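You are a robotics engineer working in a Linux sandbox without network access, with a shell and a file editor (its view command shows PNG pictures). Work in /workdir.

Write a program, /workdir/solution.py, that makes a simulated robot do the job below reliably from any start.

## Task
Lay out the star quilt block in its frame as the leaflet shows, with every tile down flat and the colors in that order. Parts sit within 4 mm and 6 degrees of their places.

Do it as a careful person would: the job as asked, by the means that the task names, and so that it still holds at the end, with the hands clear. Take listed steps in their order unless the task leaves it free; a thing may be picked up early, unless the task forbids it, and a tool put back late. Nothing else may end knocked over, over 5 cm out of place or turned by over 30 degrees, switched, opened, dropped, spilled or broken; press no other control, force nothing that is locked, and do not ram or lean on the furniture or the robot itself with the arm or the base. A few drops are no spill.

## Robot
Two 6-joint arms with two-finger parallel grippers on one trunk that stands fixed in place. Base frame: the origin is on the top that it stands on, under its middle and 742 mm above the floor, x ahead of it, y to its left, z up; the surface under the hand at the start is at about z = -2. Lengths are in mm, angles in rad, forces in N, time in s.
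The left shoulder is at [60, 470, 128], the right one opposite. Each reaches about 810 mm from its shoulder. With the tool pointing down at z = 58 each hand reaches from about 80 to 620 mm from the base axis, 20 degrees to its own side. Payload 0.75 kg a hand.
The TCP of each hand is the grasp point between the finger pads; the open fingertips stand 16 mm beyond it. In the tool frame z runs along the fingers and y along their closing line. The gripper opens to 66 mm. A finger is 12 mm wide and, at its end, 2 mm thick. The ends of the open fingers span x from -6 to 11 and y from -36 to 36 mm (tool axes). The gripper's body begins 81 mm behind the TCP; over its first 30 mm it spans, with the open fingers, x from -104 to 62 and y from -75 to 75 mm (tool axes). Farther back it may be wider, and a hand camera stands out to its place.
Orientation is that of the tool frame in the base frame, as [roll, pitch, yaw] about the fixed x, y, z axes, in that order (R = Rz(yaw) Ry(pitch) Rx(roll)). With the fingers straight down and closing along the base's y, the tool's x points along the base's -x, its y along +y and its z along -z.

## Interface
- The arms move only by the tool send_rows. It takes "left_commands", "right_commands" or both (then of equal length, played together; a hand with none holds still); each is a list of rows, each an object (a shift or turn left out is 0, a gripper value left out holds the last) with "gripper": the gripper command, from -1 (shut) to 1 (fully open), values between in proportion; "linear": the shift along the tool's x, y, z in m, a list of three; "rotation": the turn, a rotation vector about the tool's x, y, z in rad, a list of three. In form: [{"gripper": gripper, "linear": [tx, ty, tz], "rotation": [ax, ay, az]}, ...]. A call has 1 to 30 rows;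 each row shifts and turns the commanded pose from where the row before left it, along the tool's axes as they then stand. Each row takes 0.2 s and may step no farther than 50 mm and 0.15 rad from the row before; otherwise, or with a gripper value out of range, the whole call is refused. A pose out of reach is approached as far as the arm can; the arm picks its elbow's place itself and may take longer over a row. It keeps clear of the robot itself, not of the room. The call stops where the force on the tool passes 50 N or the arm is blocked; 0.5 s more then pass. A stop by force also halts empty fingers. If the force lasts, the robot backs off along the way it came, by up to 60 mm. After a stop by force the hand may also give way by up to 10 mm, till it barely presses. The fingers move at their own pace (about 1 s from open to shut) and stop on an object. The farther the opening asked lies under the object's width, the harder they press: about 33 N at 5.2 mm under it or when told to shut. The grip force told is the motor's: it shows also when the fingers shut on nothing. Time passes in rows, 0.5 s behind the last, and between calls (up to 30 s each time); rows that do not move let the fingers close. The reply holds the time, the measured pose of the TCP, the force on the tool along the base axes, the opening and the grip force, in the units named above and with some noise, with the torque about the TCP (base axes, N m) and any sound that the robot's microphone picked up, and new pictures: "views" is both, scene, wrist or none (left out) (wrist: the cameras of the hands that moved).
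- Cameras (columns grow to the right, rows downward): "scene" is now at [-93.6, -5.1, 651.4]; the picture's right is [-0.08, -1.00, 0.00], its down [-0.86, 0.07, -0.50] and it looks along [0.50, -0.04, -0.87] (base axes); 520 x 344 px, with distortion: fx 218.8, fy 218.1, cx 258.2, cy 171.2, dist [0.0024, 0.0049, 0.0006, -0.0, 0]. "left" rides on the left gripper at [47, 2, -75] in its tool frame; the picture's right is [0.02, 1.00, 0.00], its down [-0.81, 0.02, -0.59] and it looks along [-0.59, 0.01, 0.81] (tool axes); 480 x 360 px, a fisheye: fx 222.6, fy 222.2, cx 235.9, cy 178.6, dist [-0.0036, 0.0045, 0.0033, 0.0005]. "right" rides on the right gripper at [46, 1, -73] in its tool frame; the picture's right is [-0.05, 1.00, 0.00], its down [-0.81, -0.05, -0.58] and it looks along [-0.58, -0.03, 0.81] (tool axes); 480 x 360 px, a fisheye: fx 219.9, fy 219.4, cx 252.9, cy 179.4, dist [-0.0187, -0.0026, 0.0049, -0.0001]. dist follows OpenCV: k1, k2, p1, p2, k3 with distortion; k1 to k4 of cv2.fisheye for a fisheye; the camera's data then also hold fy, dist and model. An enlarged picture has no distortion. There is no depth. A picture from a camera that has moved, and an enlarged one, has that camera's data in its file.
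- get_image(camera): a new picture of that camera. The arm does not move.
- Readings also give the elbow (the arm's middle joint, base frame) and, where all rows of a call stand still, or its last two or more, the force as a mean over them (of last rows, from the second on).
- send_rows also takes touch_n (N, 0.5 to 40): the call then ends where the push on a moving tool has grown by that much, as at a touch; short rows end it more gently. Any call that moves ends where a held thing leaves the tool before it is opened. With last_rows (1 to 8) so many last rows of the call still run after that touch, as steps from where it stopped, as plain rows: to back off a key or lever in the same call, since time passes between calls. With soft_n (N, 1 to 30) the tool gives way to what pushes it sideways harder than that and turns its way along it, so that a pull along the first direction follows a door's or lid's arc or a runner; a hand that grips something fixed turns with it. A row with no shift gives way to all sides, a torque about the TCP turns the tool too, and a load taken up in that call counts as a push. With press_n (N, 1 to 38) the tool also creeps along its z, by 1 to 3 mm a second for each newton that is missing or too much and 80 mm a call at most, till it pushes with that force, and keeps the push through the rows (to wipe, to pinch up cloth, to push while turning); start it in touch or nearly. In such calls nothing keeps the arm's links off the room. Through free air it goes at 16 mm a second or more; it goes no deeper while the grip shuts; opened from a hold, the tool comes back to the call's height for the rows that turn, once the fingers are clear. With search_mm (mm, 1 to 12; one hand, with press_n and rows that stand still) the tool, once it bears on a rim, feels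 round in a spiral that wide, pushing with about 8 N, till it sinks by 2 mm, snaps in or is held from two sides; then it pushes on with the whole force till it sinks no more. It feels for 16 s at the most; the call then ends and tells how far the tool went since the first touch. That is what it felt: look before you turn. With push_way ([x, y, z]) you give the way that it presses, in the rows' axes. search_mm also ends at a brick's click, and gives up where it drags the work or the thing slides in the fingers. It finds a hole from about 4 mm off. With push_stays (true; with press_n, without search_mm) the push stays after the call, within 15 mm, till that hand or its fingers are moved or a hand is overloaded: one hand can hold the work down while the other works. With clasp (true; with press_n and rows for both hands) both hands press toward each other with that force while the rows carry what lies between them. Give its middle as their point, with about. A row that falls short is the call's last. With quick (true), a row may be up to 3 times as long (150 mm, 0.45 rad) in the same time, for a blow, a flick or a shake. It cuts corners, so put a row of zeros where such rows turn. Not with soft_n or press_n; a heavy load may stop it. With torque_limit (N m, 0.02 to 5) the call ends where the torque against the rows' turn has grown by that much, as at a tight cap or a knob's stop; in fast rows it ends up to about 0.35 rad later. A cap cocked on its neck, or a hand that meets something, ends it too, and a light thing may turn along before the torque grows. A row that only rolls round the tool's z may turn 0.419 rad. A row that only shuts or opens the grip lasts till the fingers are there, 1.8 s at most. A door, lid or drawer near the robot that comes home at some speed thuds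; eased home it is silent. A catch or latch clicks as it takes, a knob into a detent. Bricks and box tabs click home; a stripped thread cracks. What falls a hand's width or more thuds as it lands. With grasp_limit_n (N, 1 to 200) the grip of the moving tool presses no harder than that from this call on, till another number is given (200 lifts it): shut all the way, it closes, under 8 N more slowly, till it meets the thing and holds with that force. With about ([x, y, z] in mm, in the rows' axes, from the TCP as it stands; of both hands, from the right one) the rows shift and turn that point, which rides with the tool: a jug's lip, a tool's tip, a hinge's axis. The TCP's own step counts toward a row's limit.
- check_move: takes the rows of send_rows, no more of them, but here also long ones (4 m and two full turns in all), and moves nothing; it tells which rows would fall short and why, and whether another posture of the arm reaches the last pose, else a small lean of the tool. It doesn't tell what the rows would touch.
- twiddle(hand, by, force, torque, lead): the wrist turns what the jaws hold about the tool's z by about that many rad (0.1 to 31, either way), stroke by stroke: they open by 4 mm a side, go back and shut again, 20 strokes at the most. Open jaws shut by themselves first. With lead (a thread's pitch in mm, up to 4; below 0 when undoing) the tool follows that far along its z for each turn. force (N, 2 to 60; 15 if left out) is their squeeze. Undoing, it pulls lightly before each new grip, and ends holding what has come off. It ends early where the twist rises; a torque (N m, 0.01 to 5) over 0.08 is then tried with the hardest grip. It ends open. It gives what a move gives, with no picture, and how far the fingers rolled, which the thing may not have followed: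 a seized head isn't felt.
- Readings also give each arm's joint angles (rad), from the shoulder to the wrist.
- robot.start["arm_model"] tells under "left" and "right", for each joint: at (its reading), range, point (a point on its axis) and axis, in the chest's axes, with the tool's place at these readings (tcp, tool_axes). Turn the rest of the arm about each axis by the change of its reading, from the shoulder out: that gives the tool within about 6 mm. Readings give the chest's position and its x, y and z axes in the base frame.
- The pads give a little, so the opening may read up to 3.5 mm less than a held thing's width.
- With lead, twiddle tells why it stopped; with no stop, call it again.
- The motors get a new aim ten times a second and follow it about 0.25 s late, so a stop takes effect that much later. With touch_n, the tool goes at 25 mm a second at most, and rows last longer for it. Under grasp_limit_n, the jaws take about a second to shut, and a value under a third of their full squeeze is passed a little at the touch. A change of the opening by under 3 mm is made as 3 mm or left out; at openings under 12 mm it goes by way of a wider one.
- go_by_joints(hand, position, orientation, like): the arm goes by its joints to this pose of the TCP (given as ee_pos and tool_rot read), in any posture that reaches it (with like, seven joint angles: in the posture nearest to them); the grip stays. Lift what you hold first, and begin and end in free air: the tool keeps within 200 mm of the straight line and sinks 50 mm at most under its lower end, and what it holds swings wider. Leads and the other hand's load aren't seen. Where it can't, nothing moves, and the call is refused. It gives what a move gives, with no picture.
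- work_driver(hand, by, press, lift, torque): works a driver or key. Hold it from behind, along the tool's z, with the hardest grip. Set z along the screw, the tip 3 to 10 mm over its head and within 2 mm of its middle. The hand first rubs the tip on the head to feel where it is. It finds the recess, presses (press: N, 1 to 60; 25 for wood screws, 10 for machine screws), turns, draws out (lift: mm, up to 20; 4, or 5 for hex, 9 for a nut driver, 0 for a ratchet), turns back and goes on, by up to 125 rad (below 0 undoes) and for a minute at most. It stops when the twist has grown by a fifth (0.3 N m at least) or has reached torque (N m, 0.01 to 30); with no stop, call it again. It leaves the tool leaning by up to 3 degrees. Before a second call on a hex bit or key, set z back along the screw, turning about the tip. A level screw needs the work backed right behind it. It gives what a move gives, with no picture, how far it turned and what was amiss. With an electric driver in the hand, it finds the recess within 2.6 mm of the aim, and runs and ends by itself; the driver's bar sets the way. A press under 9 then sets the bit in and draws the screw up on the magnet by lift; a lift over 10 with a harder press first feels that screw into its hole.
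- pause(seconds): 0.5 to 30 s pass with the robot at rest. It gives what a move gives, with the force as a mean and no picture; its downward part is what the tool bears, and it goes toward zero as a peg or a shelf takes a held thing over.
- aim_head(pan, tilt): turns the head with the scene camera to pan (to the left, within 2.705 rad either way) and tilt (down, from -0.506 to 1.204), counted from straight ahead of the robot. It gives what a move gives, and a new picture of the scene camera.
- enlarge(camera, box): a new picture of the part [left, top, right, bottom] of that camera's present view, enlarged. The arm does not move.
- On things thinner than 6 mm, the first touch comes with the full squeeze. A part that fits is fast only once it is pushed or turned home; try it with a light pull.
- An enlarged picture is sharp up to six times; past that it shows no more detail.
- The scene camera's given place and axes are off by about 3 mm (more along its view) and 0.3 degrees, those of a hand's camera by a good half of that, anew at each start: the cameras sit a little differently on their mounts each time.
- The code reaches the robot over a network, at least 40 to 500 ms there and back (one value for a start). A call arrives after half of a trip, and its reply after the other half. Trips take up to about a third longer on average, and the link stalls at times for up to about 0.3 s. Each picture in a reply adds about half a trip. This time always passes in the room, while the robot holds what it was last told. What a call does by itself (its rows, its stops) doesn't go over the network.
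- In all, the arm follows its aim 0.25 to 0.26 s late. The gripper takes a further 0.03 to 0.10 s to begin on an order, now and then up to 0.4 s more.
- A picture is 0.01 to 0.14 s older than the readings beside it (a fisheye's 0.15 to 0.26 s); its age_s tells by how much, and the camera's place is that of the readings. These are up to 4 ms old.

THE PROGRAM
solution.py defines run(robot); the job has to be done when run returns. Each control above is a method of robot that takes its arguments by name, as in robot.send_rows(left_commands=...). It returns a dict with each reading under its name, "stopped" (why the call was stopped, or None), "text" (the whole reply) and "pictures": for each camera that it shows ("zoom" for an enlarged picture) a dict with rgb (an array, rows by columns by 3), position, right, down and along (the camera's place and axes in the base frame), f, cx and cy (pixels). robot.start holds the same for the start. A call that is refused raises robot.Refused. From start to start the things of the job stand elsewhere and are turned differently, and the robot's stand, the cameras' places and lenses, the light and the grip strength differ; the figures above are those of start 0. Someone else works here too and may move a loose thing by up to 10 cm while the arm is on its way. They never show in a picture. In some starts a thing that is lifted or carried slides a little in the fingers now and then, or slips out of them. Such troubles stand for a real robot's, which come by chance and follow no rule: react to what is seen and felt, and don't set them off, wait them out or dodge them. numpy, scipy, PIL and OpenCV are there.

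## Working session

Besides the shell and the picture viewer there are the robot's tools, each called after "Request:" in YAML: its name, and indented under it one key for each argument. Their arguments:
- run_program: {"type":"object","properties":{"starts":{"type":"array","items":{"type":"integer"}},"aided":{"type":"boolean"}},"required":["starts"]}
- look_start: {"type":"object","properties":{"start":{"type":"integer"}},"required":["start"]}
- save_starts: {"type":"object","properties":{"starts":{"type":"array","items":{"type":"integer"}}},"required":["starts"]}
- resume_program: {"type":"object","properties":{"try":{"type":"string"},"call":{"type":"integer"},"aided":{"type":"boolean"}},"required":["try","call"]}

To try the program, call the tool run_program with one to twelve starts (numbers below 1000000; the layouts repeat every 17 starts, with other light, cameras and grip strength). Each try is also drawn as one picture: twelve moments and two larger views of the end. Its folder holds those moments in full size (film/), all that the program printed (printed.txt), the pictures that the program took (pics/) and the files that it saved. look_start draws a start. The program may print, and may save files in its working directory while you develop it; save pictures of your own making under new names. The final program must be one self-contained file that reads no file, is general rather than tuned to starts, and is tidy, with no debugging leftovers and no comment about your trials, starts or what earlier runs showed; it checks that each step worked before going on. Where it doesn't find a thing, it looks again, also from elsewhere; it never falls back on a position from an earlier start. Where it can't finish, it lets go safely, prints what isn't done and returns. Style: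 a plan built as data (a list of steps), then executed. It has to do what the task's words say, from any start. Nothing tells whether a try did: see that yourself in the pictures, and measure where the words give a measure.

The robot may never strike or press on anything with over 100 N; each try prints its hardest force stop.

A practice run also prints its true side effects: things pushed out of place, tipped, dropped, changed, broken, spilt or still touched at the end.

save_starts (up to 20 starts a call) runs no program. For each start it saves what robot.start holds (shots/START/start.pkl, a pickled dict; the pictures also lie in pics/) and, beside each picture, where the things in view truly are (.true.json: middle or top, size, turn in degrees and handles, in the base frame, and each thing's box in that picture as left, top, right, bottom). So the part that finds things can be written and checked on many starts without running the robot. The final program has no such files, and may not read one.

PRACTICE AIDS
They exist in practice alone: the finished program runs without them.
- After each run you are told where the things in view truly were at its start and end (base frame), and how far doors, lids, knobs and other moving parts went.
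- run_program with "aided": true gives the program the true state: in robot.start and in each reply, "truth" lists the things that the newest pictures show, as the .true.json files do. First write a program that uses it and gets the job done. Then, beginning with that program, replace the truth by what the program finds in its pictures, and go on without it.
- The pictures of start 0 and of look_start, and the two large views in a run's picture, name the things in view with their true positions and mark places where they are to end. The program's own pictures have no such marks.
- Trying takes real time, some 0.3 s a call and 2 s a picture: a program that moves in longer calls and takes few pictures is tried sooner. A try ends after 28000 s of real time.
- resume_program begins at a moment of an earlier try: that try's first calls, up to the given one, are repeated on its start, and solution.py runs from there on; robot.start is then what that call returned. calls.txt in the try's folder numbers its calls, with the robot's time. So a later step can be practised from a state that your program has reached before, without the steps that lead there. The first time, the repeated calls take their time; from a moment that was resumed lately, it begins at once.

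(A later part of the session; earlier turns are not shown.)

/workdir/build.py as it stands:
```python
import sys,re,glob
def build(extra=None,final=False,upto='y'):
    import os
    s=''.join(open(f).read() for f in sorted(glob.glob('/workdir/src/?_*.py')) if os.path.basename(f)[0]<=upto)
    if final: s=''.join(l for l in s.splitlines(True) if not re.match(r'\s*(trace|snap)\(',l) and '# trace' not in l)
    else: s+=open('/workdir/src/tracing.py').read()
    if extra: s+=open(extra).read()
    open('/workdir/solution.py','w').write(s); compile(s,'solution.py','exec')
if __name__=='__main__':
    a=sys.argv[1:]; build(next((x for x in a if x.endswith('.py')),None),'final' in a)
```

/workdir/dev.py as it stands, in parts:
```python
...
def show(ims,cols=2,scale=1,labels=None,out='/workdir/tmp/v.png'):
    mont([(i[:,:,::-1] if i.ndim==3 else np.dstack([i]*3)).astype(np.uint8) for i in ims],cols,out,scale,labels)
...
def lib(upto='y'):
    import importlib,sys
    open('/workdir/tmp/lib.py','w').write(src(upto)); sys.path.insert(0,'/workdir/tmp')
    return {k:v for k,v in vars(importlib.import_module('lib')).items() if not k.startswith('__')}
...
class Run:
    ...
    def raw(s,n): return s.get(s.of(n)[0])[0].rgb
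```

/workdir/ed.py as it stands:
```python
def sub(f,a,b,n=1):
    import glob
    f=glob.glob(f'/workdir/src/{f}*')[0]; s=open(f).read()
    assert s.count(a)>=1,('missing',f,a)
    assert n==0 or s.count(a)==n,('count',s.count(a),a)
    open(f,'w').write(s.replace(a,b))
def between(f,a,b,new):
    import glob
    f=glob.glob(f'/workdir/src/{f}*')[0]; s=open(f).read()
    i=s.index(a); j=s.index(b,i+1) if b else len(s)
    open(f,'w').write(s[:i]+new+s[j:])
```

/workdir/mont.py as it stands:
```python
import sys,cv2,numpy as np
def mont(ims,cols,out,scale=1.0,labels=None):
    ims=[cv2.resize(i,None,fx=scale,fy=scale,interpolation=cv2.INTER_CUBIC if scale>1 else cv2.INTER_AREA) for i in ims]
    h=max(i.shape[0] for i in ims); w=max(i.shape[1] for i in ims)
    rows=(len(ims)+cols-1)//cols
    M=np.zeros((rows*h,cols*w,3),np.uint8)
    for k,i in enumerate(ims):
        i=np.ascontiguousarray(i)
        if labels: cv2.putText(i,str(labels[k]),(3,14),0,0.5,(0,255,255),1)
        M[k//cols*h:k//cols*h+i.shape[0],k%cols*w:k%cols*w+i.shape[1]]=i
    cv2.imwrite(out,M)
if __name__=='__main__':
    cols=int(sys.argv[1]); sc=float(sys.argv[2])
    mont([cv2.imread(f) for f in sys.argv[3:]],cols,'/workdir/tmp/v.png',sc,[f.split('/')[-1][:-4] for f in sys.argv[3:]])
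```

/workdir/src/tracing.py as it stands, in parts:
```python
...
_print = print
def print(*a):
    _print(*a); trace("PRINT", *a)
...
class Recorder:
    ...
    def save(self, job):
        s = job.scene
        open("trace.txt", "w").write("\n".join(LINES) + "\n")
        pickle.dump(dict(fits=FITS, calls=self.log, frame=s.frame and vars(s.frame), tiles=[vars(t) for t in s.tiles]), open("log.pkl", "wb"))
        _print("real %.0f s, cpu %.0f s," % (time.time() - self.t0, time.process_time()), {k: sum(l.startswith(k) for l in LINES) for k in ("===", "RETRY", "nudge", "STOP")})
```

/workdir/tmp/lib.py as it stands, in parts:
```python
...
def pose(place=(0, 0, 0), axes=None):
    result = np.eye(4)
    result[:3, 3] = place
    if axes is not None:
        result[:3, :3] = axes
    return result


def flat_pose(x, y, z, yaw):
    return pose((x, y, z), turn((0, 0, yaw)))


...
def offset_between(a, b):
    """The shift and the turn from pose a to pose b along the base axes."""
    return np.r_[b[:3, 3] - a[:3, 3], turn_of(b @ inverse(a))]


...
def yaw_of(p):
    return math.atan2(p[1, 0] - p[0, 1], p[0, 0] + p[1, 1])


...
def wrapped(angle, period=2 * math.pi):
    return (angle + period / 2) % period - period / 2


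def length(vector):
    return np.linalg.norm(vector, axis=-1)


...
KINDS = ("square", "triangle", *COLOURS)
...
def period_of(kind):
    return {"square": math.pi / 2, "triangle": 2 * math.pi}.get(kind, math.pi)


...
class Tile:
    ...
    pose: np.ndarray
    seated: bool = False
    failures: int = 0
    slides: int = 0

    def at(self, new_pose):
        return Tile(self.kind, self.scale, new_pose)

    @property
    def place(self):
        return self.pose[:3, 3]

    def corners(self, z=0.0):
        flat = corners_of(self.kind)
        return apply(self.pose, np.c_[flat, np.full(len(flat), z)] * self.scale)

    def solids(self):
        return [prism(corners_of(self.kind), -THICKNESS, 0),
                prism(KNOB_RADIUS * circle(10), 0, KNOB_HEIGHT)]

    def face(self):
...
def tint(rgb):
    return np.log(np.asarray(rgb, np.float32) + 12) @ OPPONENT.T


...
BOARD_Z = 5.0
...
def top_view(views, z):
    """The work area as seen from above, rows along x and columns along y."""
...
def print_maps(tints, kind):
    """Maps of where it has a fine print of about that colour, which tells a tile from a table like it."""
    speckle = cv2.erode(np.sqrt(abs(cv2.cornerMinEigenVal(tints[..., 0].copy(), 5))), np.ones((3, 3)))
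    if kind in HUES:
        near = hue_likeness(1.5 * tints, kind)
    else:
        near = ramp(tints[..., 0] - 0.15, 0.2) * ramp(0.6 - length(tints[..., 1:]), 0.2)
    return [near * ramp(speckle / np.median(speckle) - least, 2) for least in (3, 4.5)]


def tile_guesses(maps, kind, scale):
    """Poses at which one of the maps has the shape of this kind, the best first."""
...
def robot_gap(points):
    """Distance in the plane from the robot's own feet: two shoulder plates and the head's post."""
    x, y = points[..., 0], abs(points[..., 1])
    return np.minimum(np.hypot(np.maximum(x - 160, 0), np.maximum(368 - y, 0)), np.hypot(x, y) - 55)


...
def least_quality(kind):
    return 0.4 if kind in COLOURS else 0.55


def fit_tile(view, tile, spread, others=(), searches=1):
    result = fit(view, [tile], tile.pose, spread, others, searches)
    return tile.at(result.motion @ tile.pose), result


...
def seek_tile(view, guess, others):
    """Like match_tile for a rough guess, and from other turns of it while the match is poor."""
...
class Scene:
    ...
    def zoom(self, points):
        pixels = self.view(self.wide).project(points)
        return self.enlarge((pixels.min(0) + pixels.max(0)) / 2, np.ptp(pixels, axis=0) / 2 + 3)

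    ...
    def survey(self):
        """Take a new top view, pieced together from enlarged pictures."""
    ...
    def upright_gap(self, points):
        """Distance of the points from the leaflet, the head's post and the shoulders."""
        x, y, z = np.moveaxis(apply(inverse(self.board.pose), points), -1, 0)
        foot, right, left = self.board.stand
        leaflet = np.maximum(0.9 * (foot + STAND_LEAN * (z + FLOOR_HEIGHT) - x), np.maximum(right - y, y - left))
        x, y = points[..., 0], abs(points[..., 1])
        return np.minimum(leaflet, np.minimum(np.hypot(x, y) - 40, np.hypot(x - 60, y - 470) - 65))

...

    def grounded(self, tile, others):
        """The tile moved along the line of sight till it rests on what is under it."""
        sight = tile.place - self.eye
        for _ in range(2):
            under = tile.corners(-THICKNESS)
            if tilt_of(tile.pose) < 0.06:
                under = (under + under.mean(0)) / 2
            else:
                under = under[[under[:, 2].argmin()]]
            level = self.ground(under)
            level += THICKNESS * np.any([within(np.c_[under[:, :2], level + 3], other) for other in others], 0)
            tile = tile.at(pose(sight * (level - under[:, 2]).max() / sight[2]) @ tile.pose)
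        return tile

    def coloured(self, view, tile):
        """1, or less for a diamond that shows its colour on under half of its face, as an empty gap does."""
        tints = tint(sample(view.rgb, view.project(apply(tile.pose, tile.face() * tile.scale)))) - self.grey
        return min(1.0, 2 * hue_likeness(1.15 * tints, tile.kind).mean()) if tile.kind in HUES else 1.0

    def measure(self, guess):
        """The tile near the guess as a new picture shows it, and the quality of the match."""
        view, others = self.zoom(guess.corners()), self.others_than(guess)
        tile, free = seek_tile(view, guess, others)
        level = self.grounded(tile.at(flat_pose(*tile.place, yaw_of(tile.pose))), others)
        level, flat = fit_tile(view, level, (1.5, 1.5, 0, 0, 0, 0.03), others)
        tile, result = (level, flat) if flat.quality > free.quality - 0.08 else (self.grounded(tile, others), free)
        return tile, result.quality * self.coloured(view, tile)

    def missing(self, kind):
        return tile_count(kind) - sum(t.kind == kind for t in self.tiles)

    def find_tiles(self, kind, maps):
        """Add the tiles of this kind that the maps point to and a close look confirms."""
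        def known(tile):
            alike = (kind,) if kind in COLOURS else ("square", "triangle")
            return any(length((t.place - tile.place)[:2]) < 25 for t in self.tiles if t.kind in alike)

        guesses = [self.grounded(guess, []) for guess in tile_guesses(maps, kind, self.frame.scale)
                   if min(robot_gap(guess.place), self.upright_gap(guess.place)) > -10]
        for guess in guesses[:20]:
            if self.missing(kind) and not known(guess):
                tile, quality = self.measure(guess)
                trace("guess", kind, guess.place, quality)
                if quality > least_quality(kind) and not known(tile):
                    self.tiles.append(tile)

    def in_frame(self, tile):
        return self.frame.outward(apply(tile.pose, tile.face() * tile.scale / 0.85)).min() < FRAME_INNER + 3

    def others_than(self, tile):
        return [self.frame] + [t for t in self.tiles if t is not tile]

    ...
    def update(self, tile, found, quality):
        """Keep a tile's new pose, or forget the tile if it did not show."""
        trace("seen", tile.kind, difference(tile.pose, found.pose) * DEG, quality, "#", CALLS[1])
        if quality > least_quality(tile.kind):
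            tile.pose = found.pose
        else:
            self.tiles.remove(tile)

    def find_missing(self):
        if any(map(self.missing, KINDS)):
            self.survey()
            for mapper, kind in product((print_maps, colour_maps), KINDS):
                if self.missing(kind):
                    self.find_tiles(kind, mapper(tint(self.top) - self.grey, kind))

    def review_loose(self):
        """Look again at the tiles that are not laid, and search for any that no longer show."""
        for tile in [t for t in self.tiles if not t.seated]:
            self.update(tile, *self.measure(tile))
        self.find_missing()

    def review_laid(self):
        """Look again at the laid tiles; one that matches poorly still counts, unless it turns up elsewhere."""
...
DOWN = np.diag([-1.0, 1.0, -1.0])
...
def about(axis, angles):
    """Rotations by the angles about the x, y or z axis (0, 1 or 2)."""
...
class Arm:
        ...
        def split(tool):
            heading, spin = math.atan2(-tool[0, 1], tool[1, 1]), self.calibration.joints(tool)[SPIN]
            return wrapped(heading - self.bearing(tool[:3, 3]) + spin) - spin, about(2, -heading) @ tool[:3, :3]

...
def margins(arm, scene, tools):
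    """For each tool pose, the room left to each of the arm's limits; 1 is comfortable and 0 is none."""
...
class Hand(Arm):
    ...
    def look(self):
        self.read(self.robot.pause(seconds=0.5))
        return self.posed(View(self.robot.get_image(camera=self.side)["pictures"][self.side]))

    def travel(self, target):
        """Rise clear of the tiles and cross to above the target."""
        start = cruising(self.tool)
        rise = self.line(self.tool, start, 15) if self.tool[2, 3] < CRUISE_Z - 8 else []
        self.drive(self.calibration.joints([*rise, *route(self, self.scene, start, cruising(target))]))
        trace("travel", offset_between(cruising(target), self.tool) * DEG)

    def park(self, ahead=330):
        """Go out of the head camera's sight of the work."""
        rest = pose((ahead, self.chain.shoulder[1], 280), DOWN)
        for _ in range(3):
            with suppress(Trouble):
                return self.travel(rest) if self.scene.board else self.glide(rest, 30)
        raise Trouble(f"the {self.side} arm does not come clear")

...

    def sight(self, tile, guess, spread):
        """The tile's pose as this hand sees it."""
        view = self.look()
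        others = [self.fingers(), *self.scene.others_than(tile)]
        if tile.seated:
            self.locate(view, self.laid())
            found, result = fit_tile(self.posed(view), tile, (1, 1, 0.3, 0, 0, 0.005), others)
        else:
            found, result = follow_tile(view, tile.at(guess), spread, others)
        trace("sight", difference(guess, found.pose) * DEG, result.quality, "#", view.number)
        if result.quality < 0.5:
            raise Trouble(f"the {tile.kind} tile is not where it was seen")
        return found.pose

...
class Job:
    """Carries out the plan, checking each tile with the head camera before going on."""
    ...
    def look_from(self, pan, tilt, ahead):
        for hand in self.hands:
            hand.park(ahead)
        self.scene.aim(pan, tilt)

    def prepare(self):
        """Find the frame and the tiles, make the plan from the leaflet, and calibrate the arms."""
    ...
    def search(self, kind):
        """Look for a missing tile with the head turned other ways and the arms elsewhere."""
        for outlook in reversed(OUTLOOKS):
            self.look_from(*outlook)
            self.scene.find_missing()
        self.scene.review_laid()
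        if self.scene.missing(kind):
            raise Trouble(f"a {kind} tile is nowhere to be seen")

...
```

```bash
cd /workdir && export OMP_NUM_THREADS=1 && cat > tmp/p.py <<'E'
import sys; sys.path.insert(0,'/workdir')
from ed import *
sub('d_','speckle / np.median(speckle) - least','speckle / np.median(speckle[speckle > 1e-5]) - least')
sub('d_','''    @property
    def eye(self):
        return self.view(self.wide).pose[:3, 3]

''','')
sub('d_','''    def grounded(self, tile, others):
        """The tile moved along the line of sight till it rests on what is under it."""
        sight = tile.place - self.eye
''','''    def grounded(self, view, tile, others):
        """The tile moved along the line of sight till it rests on what is under it."""
        sight = tile.place - view.pose[:3, 3]
''')
between('d_','    def measure(self, guess):','    def missing','''    def measure(self, guess, view=None):
        """The tile near the guess as the view or a new enlarged picture shows it, and the quality of the match."""
        view, others = view or self.zoom(guess.corners()), self.others_than(guess)
        tile, result = seek_tile(view, guess, others)
        level = self.grounded(view, tile.at(flat_pose(*tile.place, yaw_of(tile.pose))), others)
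        level, flat = fit_tile(view, level, (1.5, 1.5, 0, 0, 0, 0.03), others)
        if flat.quality > result.quality - 0.08:
            return level, flat.quality * self.coloured(view, level)
        return self.grounded(view, tile, others), result.quality * self.coloured(view, tile)

''')
sub('d_','def find_tiles(self, kind, maps):','def find_kind(self, kind, maps, view):')
sub('d_','''        guesses = [self.grounded(guess, []) for guess in tile_guesses(maps, kind, self.frame.scale)
                   if min(robot_gap(guess.place), self.upright_gap(guess.place)) > -10]
''','''        guesses = [self.grounded(view or self.view(self.wide), guess, [])
                   for guess in tile_guesses(maps, kind, self.frame.scale)
                   if min(robot_gap(guess.place), self.upright_gap(guess.place)) > -10]
''')
sub('d_','''                tile, quality = self.measure(guess)
''','''                tile, quality = self.measure(guess, view)
''')
between('d_','    def find_missing(self):','    def review_loose','')
sub('d_','''    def in_frame(self, tile):''','''    def find_tiles(self, top, view=None):
        for mapper, kind in product((print_maps, colour_maps), KINDS):
            if self.missing(kind):
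                self.find_kind(kind, mapper(tint(top) - self.grey, kind), view)

    def find_missing(self):
        """Search with the head camera for the tiles that are not in the map."""
        if any(map(self.missing, KINDS)):
            self.survey()
            self.find_tiles(self.top)

    def find_missing_in(self, view):
        """Search a hand's picture for them, with its colours matched to those of the head camera."""
        top = top_view([view], BOARD_Z)
        shared = np.minimum(top, self.top).min(-1) > 30
        if shared.any():
            gain = np.median(self.top[shared] / top[shared], 0)
            view.rgb = np.float32(view.rgb * gain)
            self.find_tiles(top * gain, view)

    def in_frame(self, tile):''')
sub('h_','''    def sight(self, tile, guess, spread):''','''    def sweep(self, kind):
        """Pass over this arm's side of the table till its camera has shown the missing tiles of a kind."""
        inward = -np.sign(self.chain.shoulder[1])
        for reach, bearing in ((420, 0), (420, 0.55), (420, 1.1), (220, 1.3), (220, 0.7), (190, 0)):
            axes = about(2, inward * bearing)
            tool = pose(self.chain.shoulder * (1, 1, 0) + axes @ (reach, 0, 140), axes @ DOWN @ about(1, 0.4))
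            if self.scene.missing(kind) and margins(self, self.scene, tool).min() > 0.3:
                with suppress(Trouble):
                    self.travel(tool)
                    self.scene.find_missing_in(self.look())
        self.park()

    def sight(self, tile, guess, spread):''')
sub('i_','''        """Look for a missing tile with the head turned other ways and the arms elsewhere."""
''','''        """Look for a missing tile with the head turned other ways and the arms elsewhere, then with the hands."""
''')
sub('i_','''        self.scene.review_laid()
        if self.scene.missing(kind):
''','''        for hand in self.hands:
            hand.sweep(kind)
        self.scene.review_laid()
        if self.scene.missing(kind):
''')
E
python3 tmp/p.py; cat > e4.py <<'E'


def run(robot):
    robot = Recorder(robot)
    job = Job(robot)
    try:
        job.prepare()
        S = job.scene; head = S.tiles; S.tiles = []
        _print("head found", len(head))
        for hand in job.hands:
            missing = S.missing
            S.missing = lambda kind: 1 if kind == "any" else missing(kind)
            hand.sweep("any")
        out = []
        for t in head:
            near = [u for u in S.tiles if u.kind == t.kind and length(u.place - t.place) < 25]
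            d = near and offset_between(t.pose, near[0].pose)
            out.append("%.0f/%.0f" % (length(d[:3]), np.degrees(abs(wrapped(yaw_of(near[0].pose) - yaw_of(t.pose), period_of(t.kind))))) if near else "MISS %s %.0f,%.0f" % (t.kind, *t.place[:2]))
        _print(len(S.tiles), *out)
    finally:
        robot.save(job)
E
python3 t41.py 104 9 218 210 | cut -c1-110; python3 build.py e4.py
```

```text
104 npty missing [] [0.45 0.45 0.25] tilt err 0.5 16 [0.73 0.76 0.78] [308. 822.] [ 192. -212.  208.] 12s
9 npty missing [] [1.16 0.63 0.81] tilt err 1.5 16 [0.65 0.73 0.77] [317. 841.] [ 191. -226.  202.] 15s
218 npty missing [] [0.58 0.5  0.8 ] tilt err 0.7 16 [0.58 0.62 0.72] [317. 855.] [ 192. -212.  212.] 14s
210 npty missing [] [0.59 0.6  0.49] tilt err 0.5 16 [0.75 0.76 0.77] [298. 805.] [ 210. -148.  280.] 12s
```

Request:
run_program:
  starts: [247,231,218]
  aided: true

```text
start 247: the program crashed; ended at 281 s after 108 calls; force stops 0; side effects: none; picture: runs/027_start247/film.png
truly, at the start (base frame, mm): diamond tile middle [373.0, -238.0, 20.0], turned 58.0 degrees; diamond tile middle [298.0, -259.0, 20.0], turned -47.0 degrees; diamond tile middle [195.0, 341.0, 20.0], turned -69.0 degrees; diamond tile middle [127.0, -141.0, 11.0], turned 81.0 degrees; diamond tile middle [438.0, 182.0, 20.0], turned -38.0 degrees; diamond tile middle [460.0, -246.0, 20.0], turned -46.0 degrees; diamond tile middle [303.0, 205.0, 20.0], turned 125.0 degrees; diamond tile middle [362.0, 186.0, 20.0], turned -99.0 degrees; triangle tile middle [342.0, 328.0, 20.0], turned -31.0 degrees; triangle tile middle [391.0, 427.0, 11.0], turned 35.0 degrees; triangle tile middle [522.0, -445.0, 17.0], turned 48.0 degrees; triangle tile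 middle [296.0, -482.0, 11.0], turned -157.0 degrees; square tile middle [156.0, 236.0, 15.0], turned -177.0 degrees; square tile middle [516.0, 404.0, 15.0], turned -46.0 degrees; square tile middle [207.0, -469.0, 16.0], turned -173.0 degrees; square tile middle [404.0, -373.0, 20.0], turned -53.0 degrees
truly, at the end (base frame, mm): diamond tile middle [373.0, -238.0, 20.0], turned 58.0 degrees; diamond tile middle [298.0, -259.0, 20.0], turned -47.0 degrees; diamond tile middle [195.0, 341.0, 20.0], turned -69.0 degrees; diamond tile middle [127.0, -141.0, 11.0], turned 81.0 degrees; diamond tile middle [438.0, 182.0, 20.0], turned -38.0 degrees; diamond tile middle [460.0, -246.0, 20.0], turned -46.0 degrees; diamond tile middle [303.0, 205.0, 20.0], turned 125.0 degrees; diamond tile middle [362.0, 186.0, 20.0], turned -99.0 degrees; triangle tile middle [342.0, 328.0, 20.0], turned -31.0 degrees; triangle tile middle [391.0, 427.0, 11.0], turned 35.0 degrees; triangle tile middle [522.0, -445.0, 17.0], turned 48.0 degrees; triangle tile middle [296.0, -482.0, 11.0], turned -157.0 degrees; square tile middle [156.0, 236.0, 15.0], turned -177.0 degrees; square tile middle [516.0, 404.0, 15.0], turned -46.0 degrees; square tile middle [207.0, -469.0, 16.0], turned -173.0 degrees; square tile middle [404.0, -373.0, 20.0], turned -53.0 degrees
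head found 16
real 401 s, cpu 122 s, {'===': 0, 'RETRY': 0, 'nudge': 0, 'STOP': 0}
Traceback (most recent call last):
  File "solution.py", line 1922, in run
    hand.sweep("any")
    ~~~~~~~~~~^^^^^^^
  File "solution.py", line 1519, in sweep
    self.scene.find_missing_in(self.look())
    ~~~~~~~~~~~~~~~~~~~~~~~~~~^^^^^^^^^^^^^
  File "solution.py", line 922, in find_missing_in
    self.find_tiles(top * gain, view)
    ~~~~~~~~~~~~~~~^^^^^^^^^^^^^^^^^^
  File "solution.py", line 906, in find_tiles
    if self.missing(kind):
       ~~~~~~~~~~~~^^^^^^
  File "solution.py", line 1921, in <lambda>
    S.missing = lambda kind: 1 if kind == "any" else missing(kind)
                                                     ~~~~~~~^^^^^^
  File "solution.py", line 1921, in <lambda>
    S.missing = lambda kind: 1 if kind == "any" else missing(kind)
                                                     ~~~~~~~^^^^^^
  File "solution.py", line 1921, in <lambda>
    S.missing = lambda kind: 1 if kind == "any" else missing(kind)
                                                     ~~~~~~~^^^^^^
RecursionError: maximum recursion depth exceeded

start 231: the program crashed; ended at 257 s after 109 calls; force stops 0; side effects: none; picture: runs/027_start231/film.png
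truly, at the start (base frame, mm): diamond tile middle [343.0, -267.0, 12.0], turned -68.0 degrees; diamond tile middle [140.0, 137.0, 2.0], turned -140.0 degrees; diamond tile middle [380.0, 267.0, 12.0], turned 117.0 degrees; diamond tile middle [444.0, -118.0, 12.0], turned 90.0 degrees; diamond tile middle [309.0, 252.0, 12.0], turned 105.0 degrees; diamond tile middle [468.0, 278.0, 12.0], turned -119.0 degrees; diamond tile middle [389.0, -153.0, 12.0], turned 84.0 degrees; diamond tile middle [518.0, -115.0, 12.0], turned -24.0 degrees; triangle tile middle [298.0, 389.0, 12.0], turned -60.0 degrees; triangle tile middle [355.0, 421.0, 12.0], turned -62.0 degrees; triangle tile middle [402.0, -251.0, 12.0], turned 112.0 degrees; triangle tile middle [473.0, -359.0, 2.0], turned -12.0 degrees; square tile middle [107.0, 269.0, 2.0], turned 170.0 degrees; square tile middle [429.0, 475.0, 12.0], turned -21.0 degrees; square tile middle [340.0, -387.0, 2.0], turned 78.0 degrees; square tile middle [620.0, -324.0, 2.0], turned -151.0 degrees
truly, at the end (base frame, mm): diamond tile middle [343.0, -267.0, 12.0], turned -68.0 degrees; diamond tile middle [140.0, 137.0, 2.0], turned -140.0 degrees; diamond tile middle [380.0, 267.0, 12.0], turned 117.0 degrees; diamond tile middle [444.0, -118.0, 12.0], turned 90.0 degrees; diamond tile middle [309.0, 252.0, 12.0], turned 105.0 degrees; diamond tile middle [468.0, 278.0, 12.0], turned -119.0 degrees; diamond tile middle [389.0, -153.0, 12.0], turned 84.0 degrees; diamond tile middle [518.0, -115.0, 12.0], turned -24.0 degrees; triangle tile middle [298.0, 389.0, 12.0], turned -60.0 degrees; triangle tile middle [355.0, 421.0, 12.0], turned -62.0 degrees; triangle tile middle [402.0, -251.0, 12.0], turned 112.0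 degrees; triangle tile middle [473.0, -359.0, 2.0], turned -12.0 degrees; square tile middle [107.0, 269.0, 2.0], turned 170.0 degrees; square tile middle [429.0, 475.0, 12.0], turned -21.0 degrees; square tile middle [340.0, -387.0, 2.0], turned 78.0 degrees; square tile middle [620.0, -324.0, 2.0], turned -151.0 degrees
head found 16
real 361 s, cpu 96 s, {'===': 0, 'RETRY': 0, 'nudge': 0, 'STOP': 0}
Traceback (most recent call last):
  File "solution.py", line 1922, in run
    hand.sweep("any")
    ~~~~~~~~~~^^^^^^^
  File "solution.py", line 1519, in sweep
    self.scene.find_missing_in(self.look())
    ~~~~~~~~~~~~~~~~~~~~~~~~~~^^^^^^^^^^^^^
  File "solution.py", line 922, in find_missing_in
    self.find_tiles(top * gain, view)
    ~~~~~~~~~~~~~~~^^^^^^^^^^^^^^^^^^
  File "solution.py", line 906, in find_tiles
    if self.missing(kind):
       ~~~~~~~~~~~~^^^^^^
  File "solution.py", line 1921, in <lambda>
    S.missing = lambda kind: 1 if kind == "any" else missing(kind)
                                                     ~~~~~~~^^^^^^
  File "solution.py", line 1921, in <lambda>
    S.missing = lambda kind: 1 if kind == "any" else missing(kind)
                                                     ~~~~~~~^^^^^^
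  File "solution.py", line 1921, in <lambda>
    S.missing = lambda kind: 1 if kind == "any" else missing(kind)
                                                     ~~~~~~~^^^^^^
RecursionError: maximum recursion depth exceeded

start 218: the program crashed; ended at 259 s after 109 calls; force stops 0; side effects: none; picture: runs/027_start218/film.png
truly, at the start (base frame, mm): diamond tile middle [390.0, 342.0, 17.0], turned 143.0 degrees; diamond tile middle [155.0, 204.0, 7.0], turned 169.0 degrees; diamond tile middle [499.0, -103.0, 17.0], turned -169.0 degrees; diamond tile middle [139.0, -97.0, 7.0], turned -152.0 degrees; diamond tile middle [295.0, 284.0, 17.0], turned -75.0 degrees; diamond tile middle [470.0, 314.0, 17.0], turned 100.0 degrees; diamond tile middle [522.0, 89.0, 17.0], turned -65.0 degrees; diamond tile middle [369.0, -135.0, 17.0], turned 177.0 degrees; triangle tile middle [257.0, 523.0, 14.0], turned 84.0 degrees; triangle tile middle [437.0, 446.0, 17.0], turned 64.0 degrees; triangle tile middle [470.0, -255.0, 17.0], turned -3.0 degrees; triangle tile middle [601.0, -159.0, 7.0], turned -84.0 degrees; square tile middle [209.0, 395.0, 17.0], turned -114.0 degrees; square tile middle [456.0, 521.0, 17.0], turned 1.0 degrees; square tile middle [311.0, -251.0, 17.0], turned 12.0 degrees; square tile middle [596.0, -314.0, 15.0], turned -179.0 degrees
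truly, at the end (base frame, mm): diamond tile middle [390.0, 342.0, 17.0], turned 143.0 degrees; diamond tile middle [155.0, 204.0, 7.0], turned 169.0 degrees; diamond tile middle [499.0, -103.0, 17.0], turned -169.0 degrees; diamond tile middle [139.0, -97.0, 7.0], turned -152.0 degrees; diamond tile middle [295.0, 284.0, 17.0], turned -75.0 degrees; diamond tile middle [470.0, 314.0, 17.0], turned 100.0 degrees; diamond tile middle [522.0, 89.0, 17.0], turned -65.0 degrees; diamond tile middle [369.0, -135.0, 17.0], turned 177.0 degrees; triangle tile middle [257.0, 523.0, 14.0], turned 84.0 degrees; triangle tile middle [437.0, 446.0, 17.0], turned 64.0 degrees; triangle tile middle [470.0, -255.0, 17.0], turned -3.0 degrees; triangle tile middle [601.0, -159.0, 7.0], turned -84.0 degrees; square tile middle [209.0, 395.0, 17.0], turned -114.0 degrees; square tile middle [456.0, 521.0, 17.0], turned 1.0 degrees; square tile middle [311.0, -251.0, 17.0], turned 12.0 degrees; square tile middle [596.0, -314.0, 15.0], turned -179.0 degrees
head found 16
real 329 s, cpu 73 s, {'===': 0, 'RETRY': 0, 'nudge': 0, 'STOP': 0}
Traceback (most recent call last):
  File "solution.py", line 1922, in run
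    hand.sweep("any")
    ~~~~~~~~~~^^^^^^^
  File "solution.py", line 1519, in sweep
    self.scene.find_missing_in(self.look())
    ~~~~~~~~~~~~~~~~~~~~~~~~~~^^^^^^^^^^^^^
  File "solution.py", line 922, in find_missing_in
    self.find_tiles(top * gain, view)
    ~~~~~~~~~~~~~~~^^^^^^^^^^^^^^^^^^
  File "solution.py", line 906, in find_tiles
    if self.missing(kind):
       ~~~~~~~~~~~~^^^^^^
  File "solution.py", line 1921, in <lambda>
    S.missing = lambda kind: 1 if kind == "any" else missing(kind)
                                                     ~~~~~~~^^^^^^
  File "solution.py", line 1921, in <lambda>
    S.missing = lambda kind: 1 if kind == "any" else missing(kind)
                                                     ~~~~~~~^^^^^^
  File "solution.py", line 1921, in <lambda>
    S.missing = lambda kind: 1 if kind == "any" else missing(kind)
                                                     ~~~~~~~^^^^^^
RecursionError: maximum recursion depth exceeded
```

```bash
cd /workdir && export OMP_NUM_THREADS=1 && python3 build.py && sed -i 's/^            missing = S.missing$//; s/else missing(kind)$/else Scene.missing(S, kind)/' e4.py && cat > t46.py <<'E'
from dev import *
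import re,sys
globals().update(lib()); import lib as B
for d in sorted(glob.glob('runs/'+sys.argv[1])):
    R=Run(os.path.basename(d)); k=max(i for i,l in enumerate(R.lines) if l.startswith('calibration'))
    P=lambda l:(l.split()[1],np.array(l.split('[')[1].split(']')[0].split(),float),float(l.split()[-1]))
    head=[P(l) for l in R.lines[:k] if l.startswith('guess')]; head=[h for h in head if h[2]>least_quality(h[0])]
    hand=[P(l) for l in R.lines[k:] if l.startswith('guess')]
    tr=lambda h:min(length(h[1][:2]-g[1][:2]) for g in head if g[0]==h[0])<28
    print(d,'views',sum(l.startswith('travel') for l in R.lines[k:]),'true q',np.sort([h[2] for h in hand if tr(h)]),'false',sum(not tr(h) for h in hand),sorted([(h[2],h[0],*h[1][:2].round().tolist()) for h in hand if not tr(h)])[-3:])
    print('  missed',[(g[0],g[1][:2].round().tolist()) for g in head if not any(t['kind']==g[0] and length(t['pose'][:2,3]-g[1][:2])<28 for t in R.tiles)],'wrong',[(t['kind'],t['pose'][:2,3].round().tolist()) for t in R.tiles if not tr((t['kind'],t['pose'][:3,3]))])
ns=sorted({f['view']['number'] for f in R.fits})[-6:]
show([R.raw(n) for n in ns],3,.8)
E
python3 t46.py '027_*'
```

```text
runs/027_start218 views 9 true q [0.21 0.4  0.56 0.62 0.78 0.79 0.84 0.85 0.85 0.89 0.9  0.91] false 44 [(0.7, 'square', 422.0, 202.0), (0.75, 'triangle', 674.0, 347.0), (0.81, 'triangle', 475.0, 169.0)]
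  missed [('square', [313.0, -253.0]), ('square', [215.0, 396.0]), ('square', [592.0, -316.0]), ('triangle', [472.0, -261.0]), ('triangle', [266.0, 520.0]), ('triangle', [602.0, -162.0]), ('teal', [529.0, 85.0])] wrong [('square', [414.0, 187.0]), ('triangle', [474.0, 154.0]), ('square', [308.0, -80.0]), ('square', [300.0, -46.0]), ('triangle', [689.0, 354.0]), ('triangle', [258.0, 67.0]), ('teal', [495.0, 91.0])]
runs/027_start231 views 9 true q [0.59 0.77 0.86 0.86 0.91 0.91 0.96] false 45 [(0.68, 'triangle', 411.0, 184.0), (0.78, 'square', 297.0, 377.0), (0.89, 'square', 288.0, 226.0)]
  missed [('square', [107.0, 263.0]), ('square', [617.0, -325.0]), ('square', [334.0, -386.0]), ('triangle', [403.0, -247.0]), ('triangle', [294.0, 382.0]), ('triangle', [466.0, -358.0]), ('navy', [342.0, -267.0]), ('yellow', [440.0, -119.0]), ('yellow', [516.0, -117.0])] wrong [('square', [287.0, 382.0]), ('triangle', [288.0, 262.0]), ('square', [292.0, 230.0]), ('triangle', [408.0, 193.0]), ('triangle', [636.0, 318.0]), ('square', [324.0, -7.0])]
runs/027_start247 views 9 true q [0.   0.   0.   0.   0.   0.   0.   0.61 0.68 0.7  0.71 0.82 0.82 0.84 0.9  0.91 0.93] false 56 [(0.83, 'triangle', 332.0, -111.0), (0.85, 'square', 163.0, 11.0), (0.93, 'triangle', 310.0, -113.0)]
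  missed [('square', [407.0, -380.0]), ('square', [159.0, 237.0]), ('square', [211.0, -480.0]), ('triangle', [344.0, 325.0]), ('triangle', [296.0, -486.0]), ('triangle', [537.0, -456.0])] wrong [('square', [347.0, 329.0]), ('triangle', [442.0, 169.0]), ('triangle', [310.0, -155.0]), ('triangle', [313.0, -129.0]), ('square', [164.0, 21.0]), ('square', [731.0, 544.0])]
```

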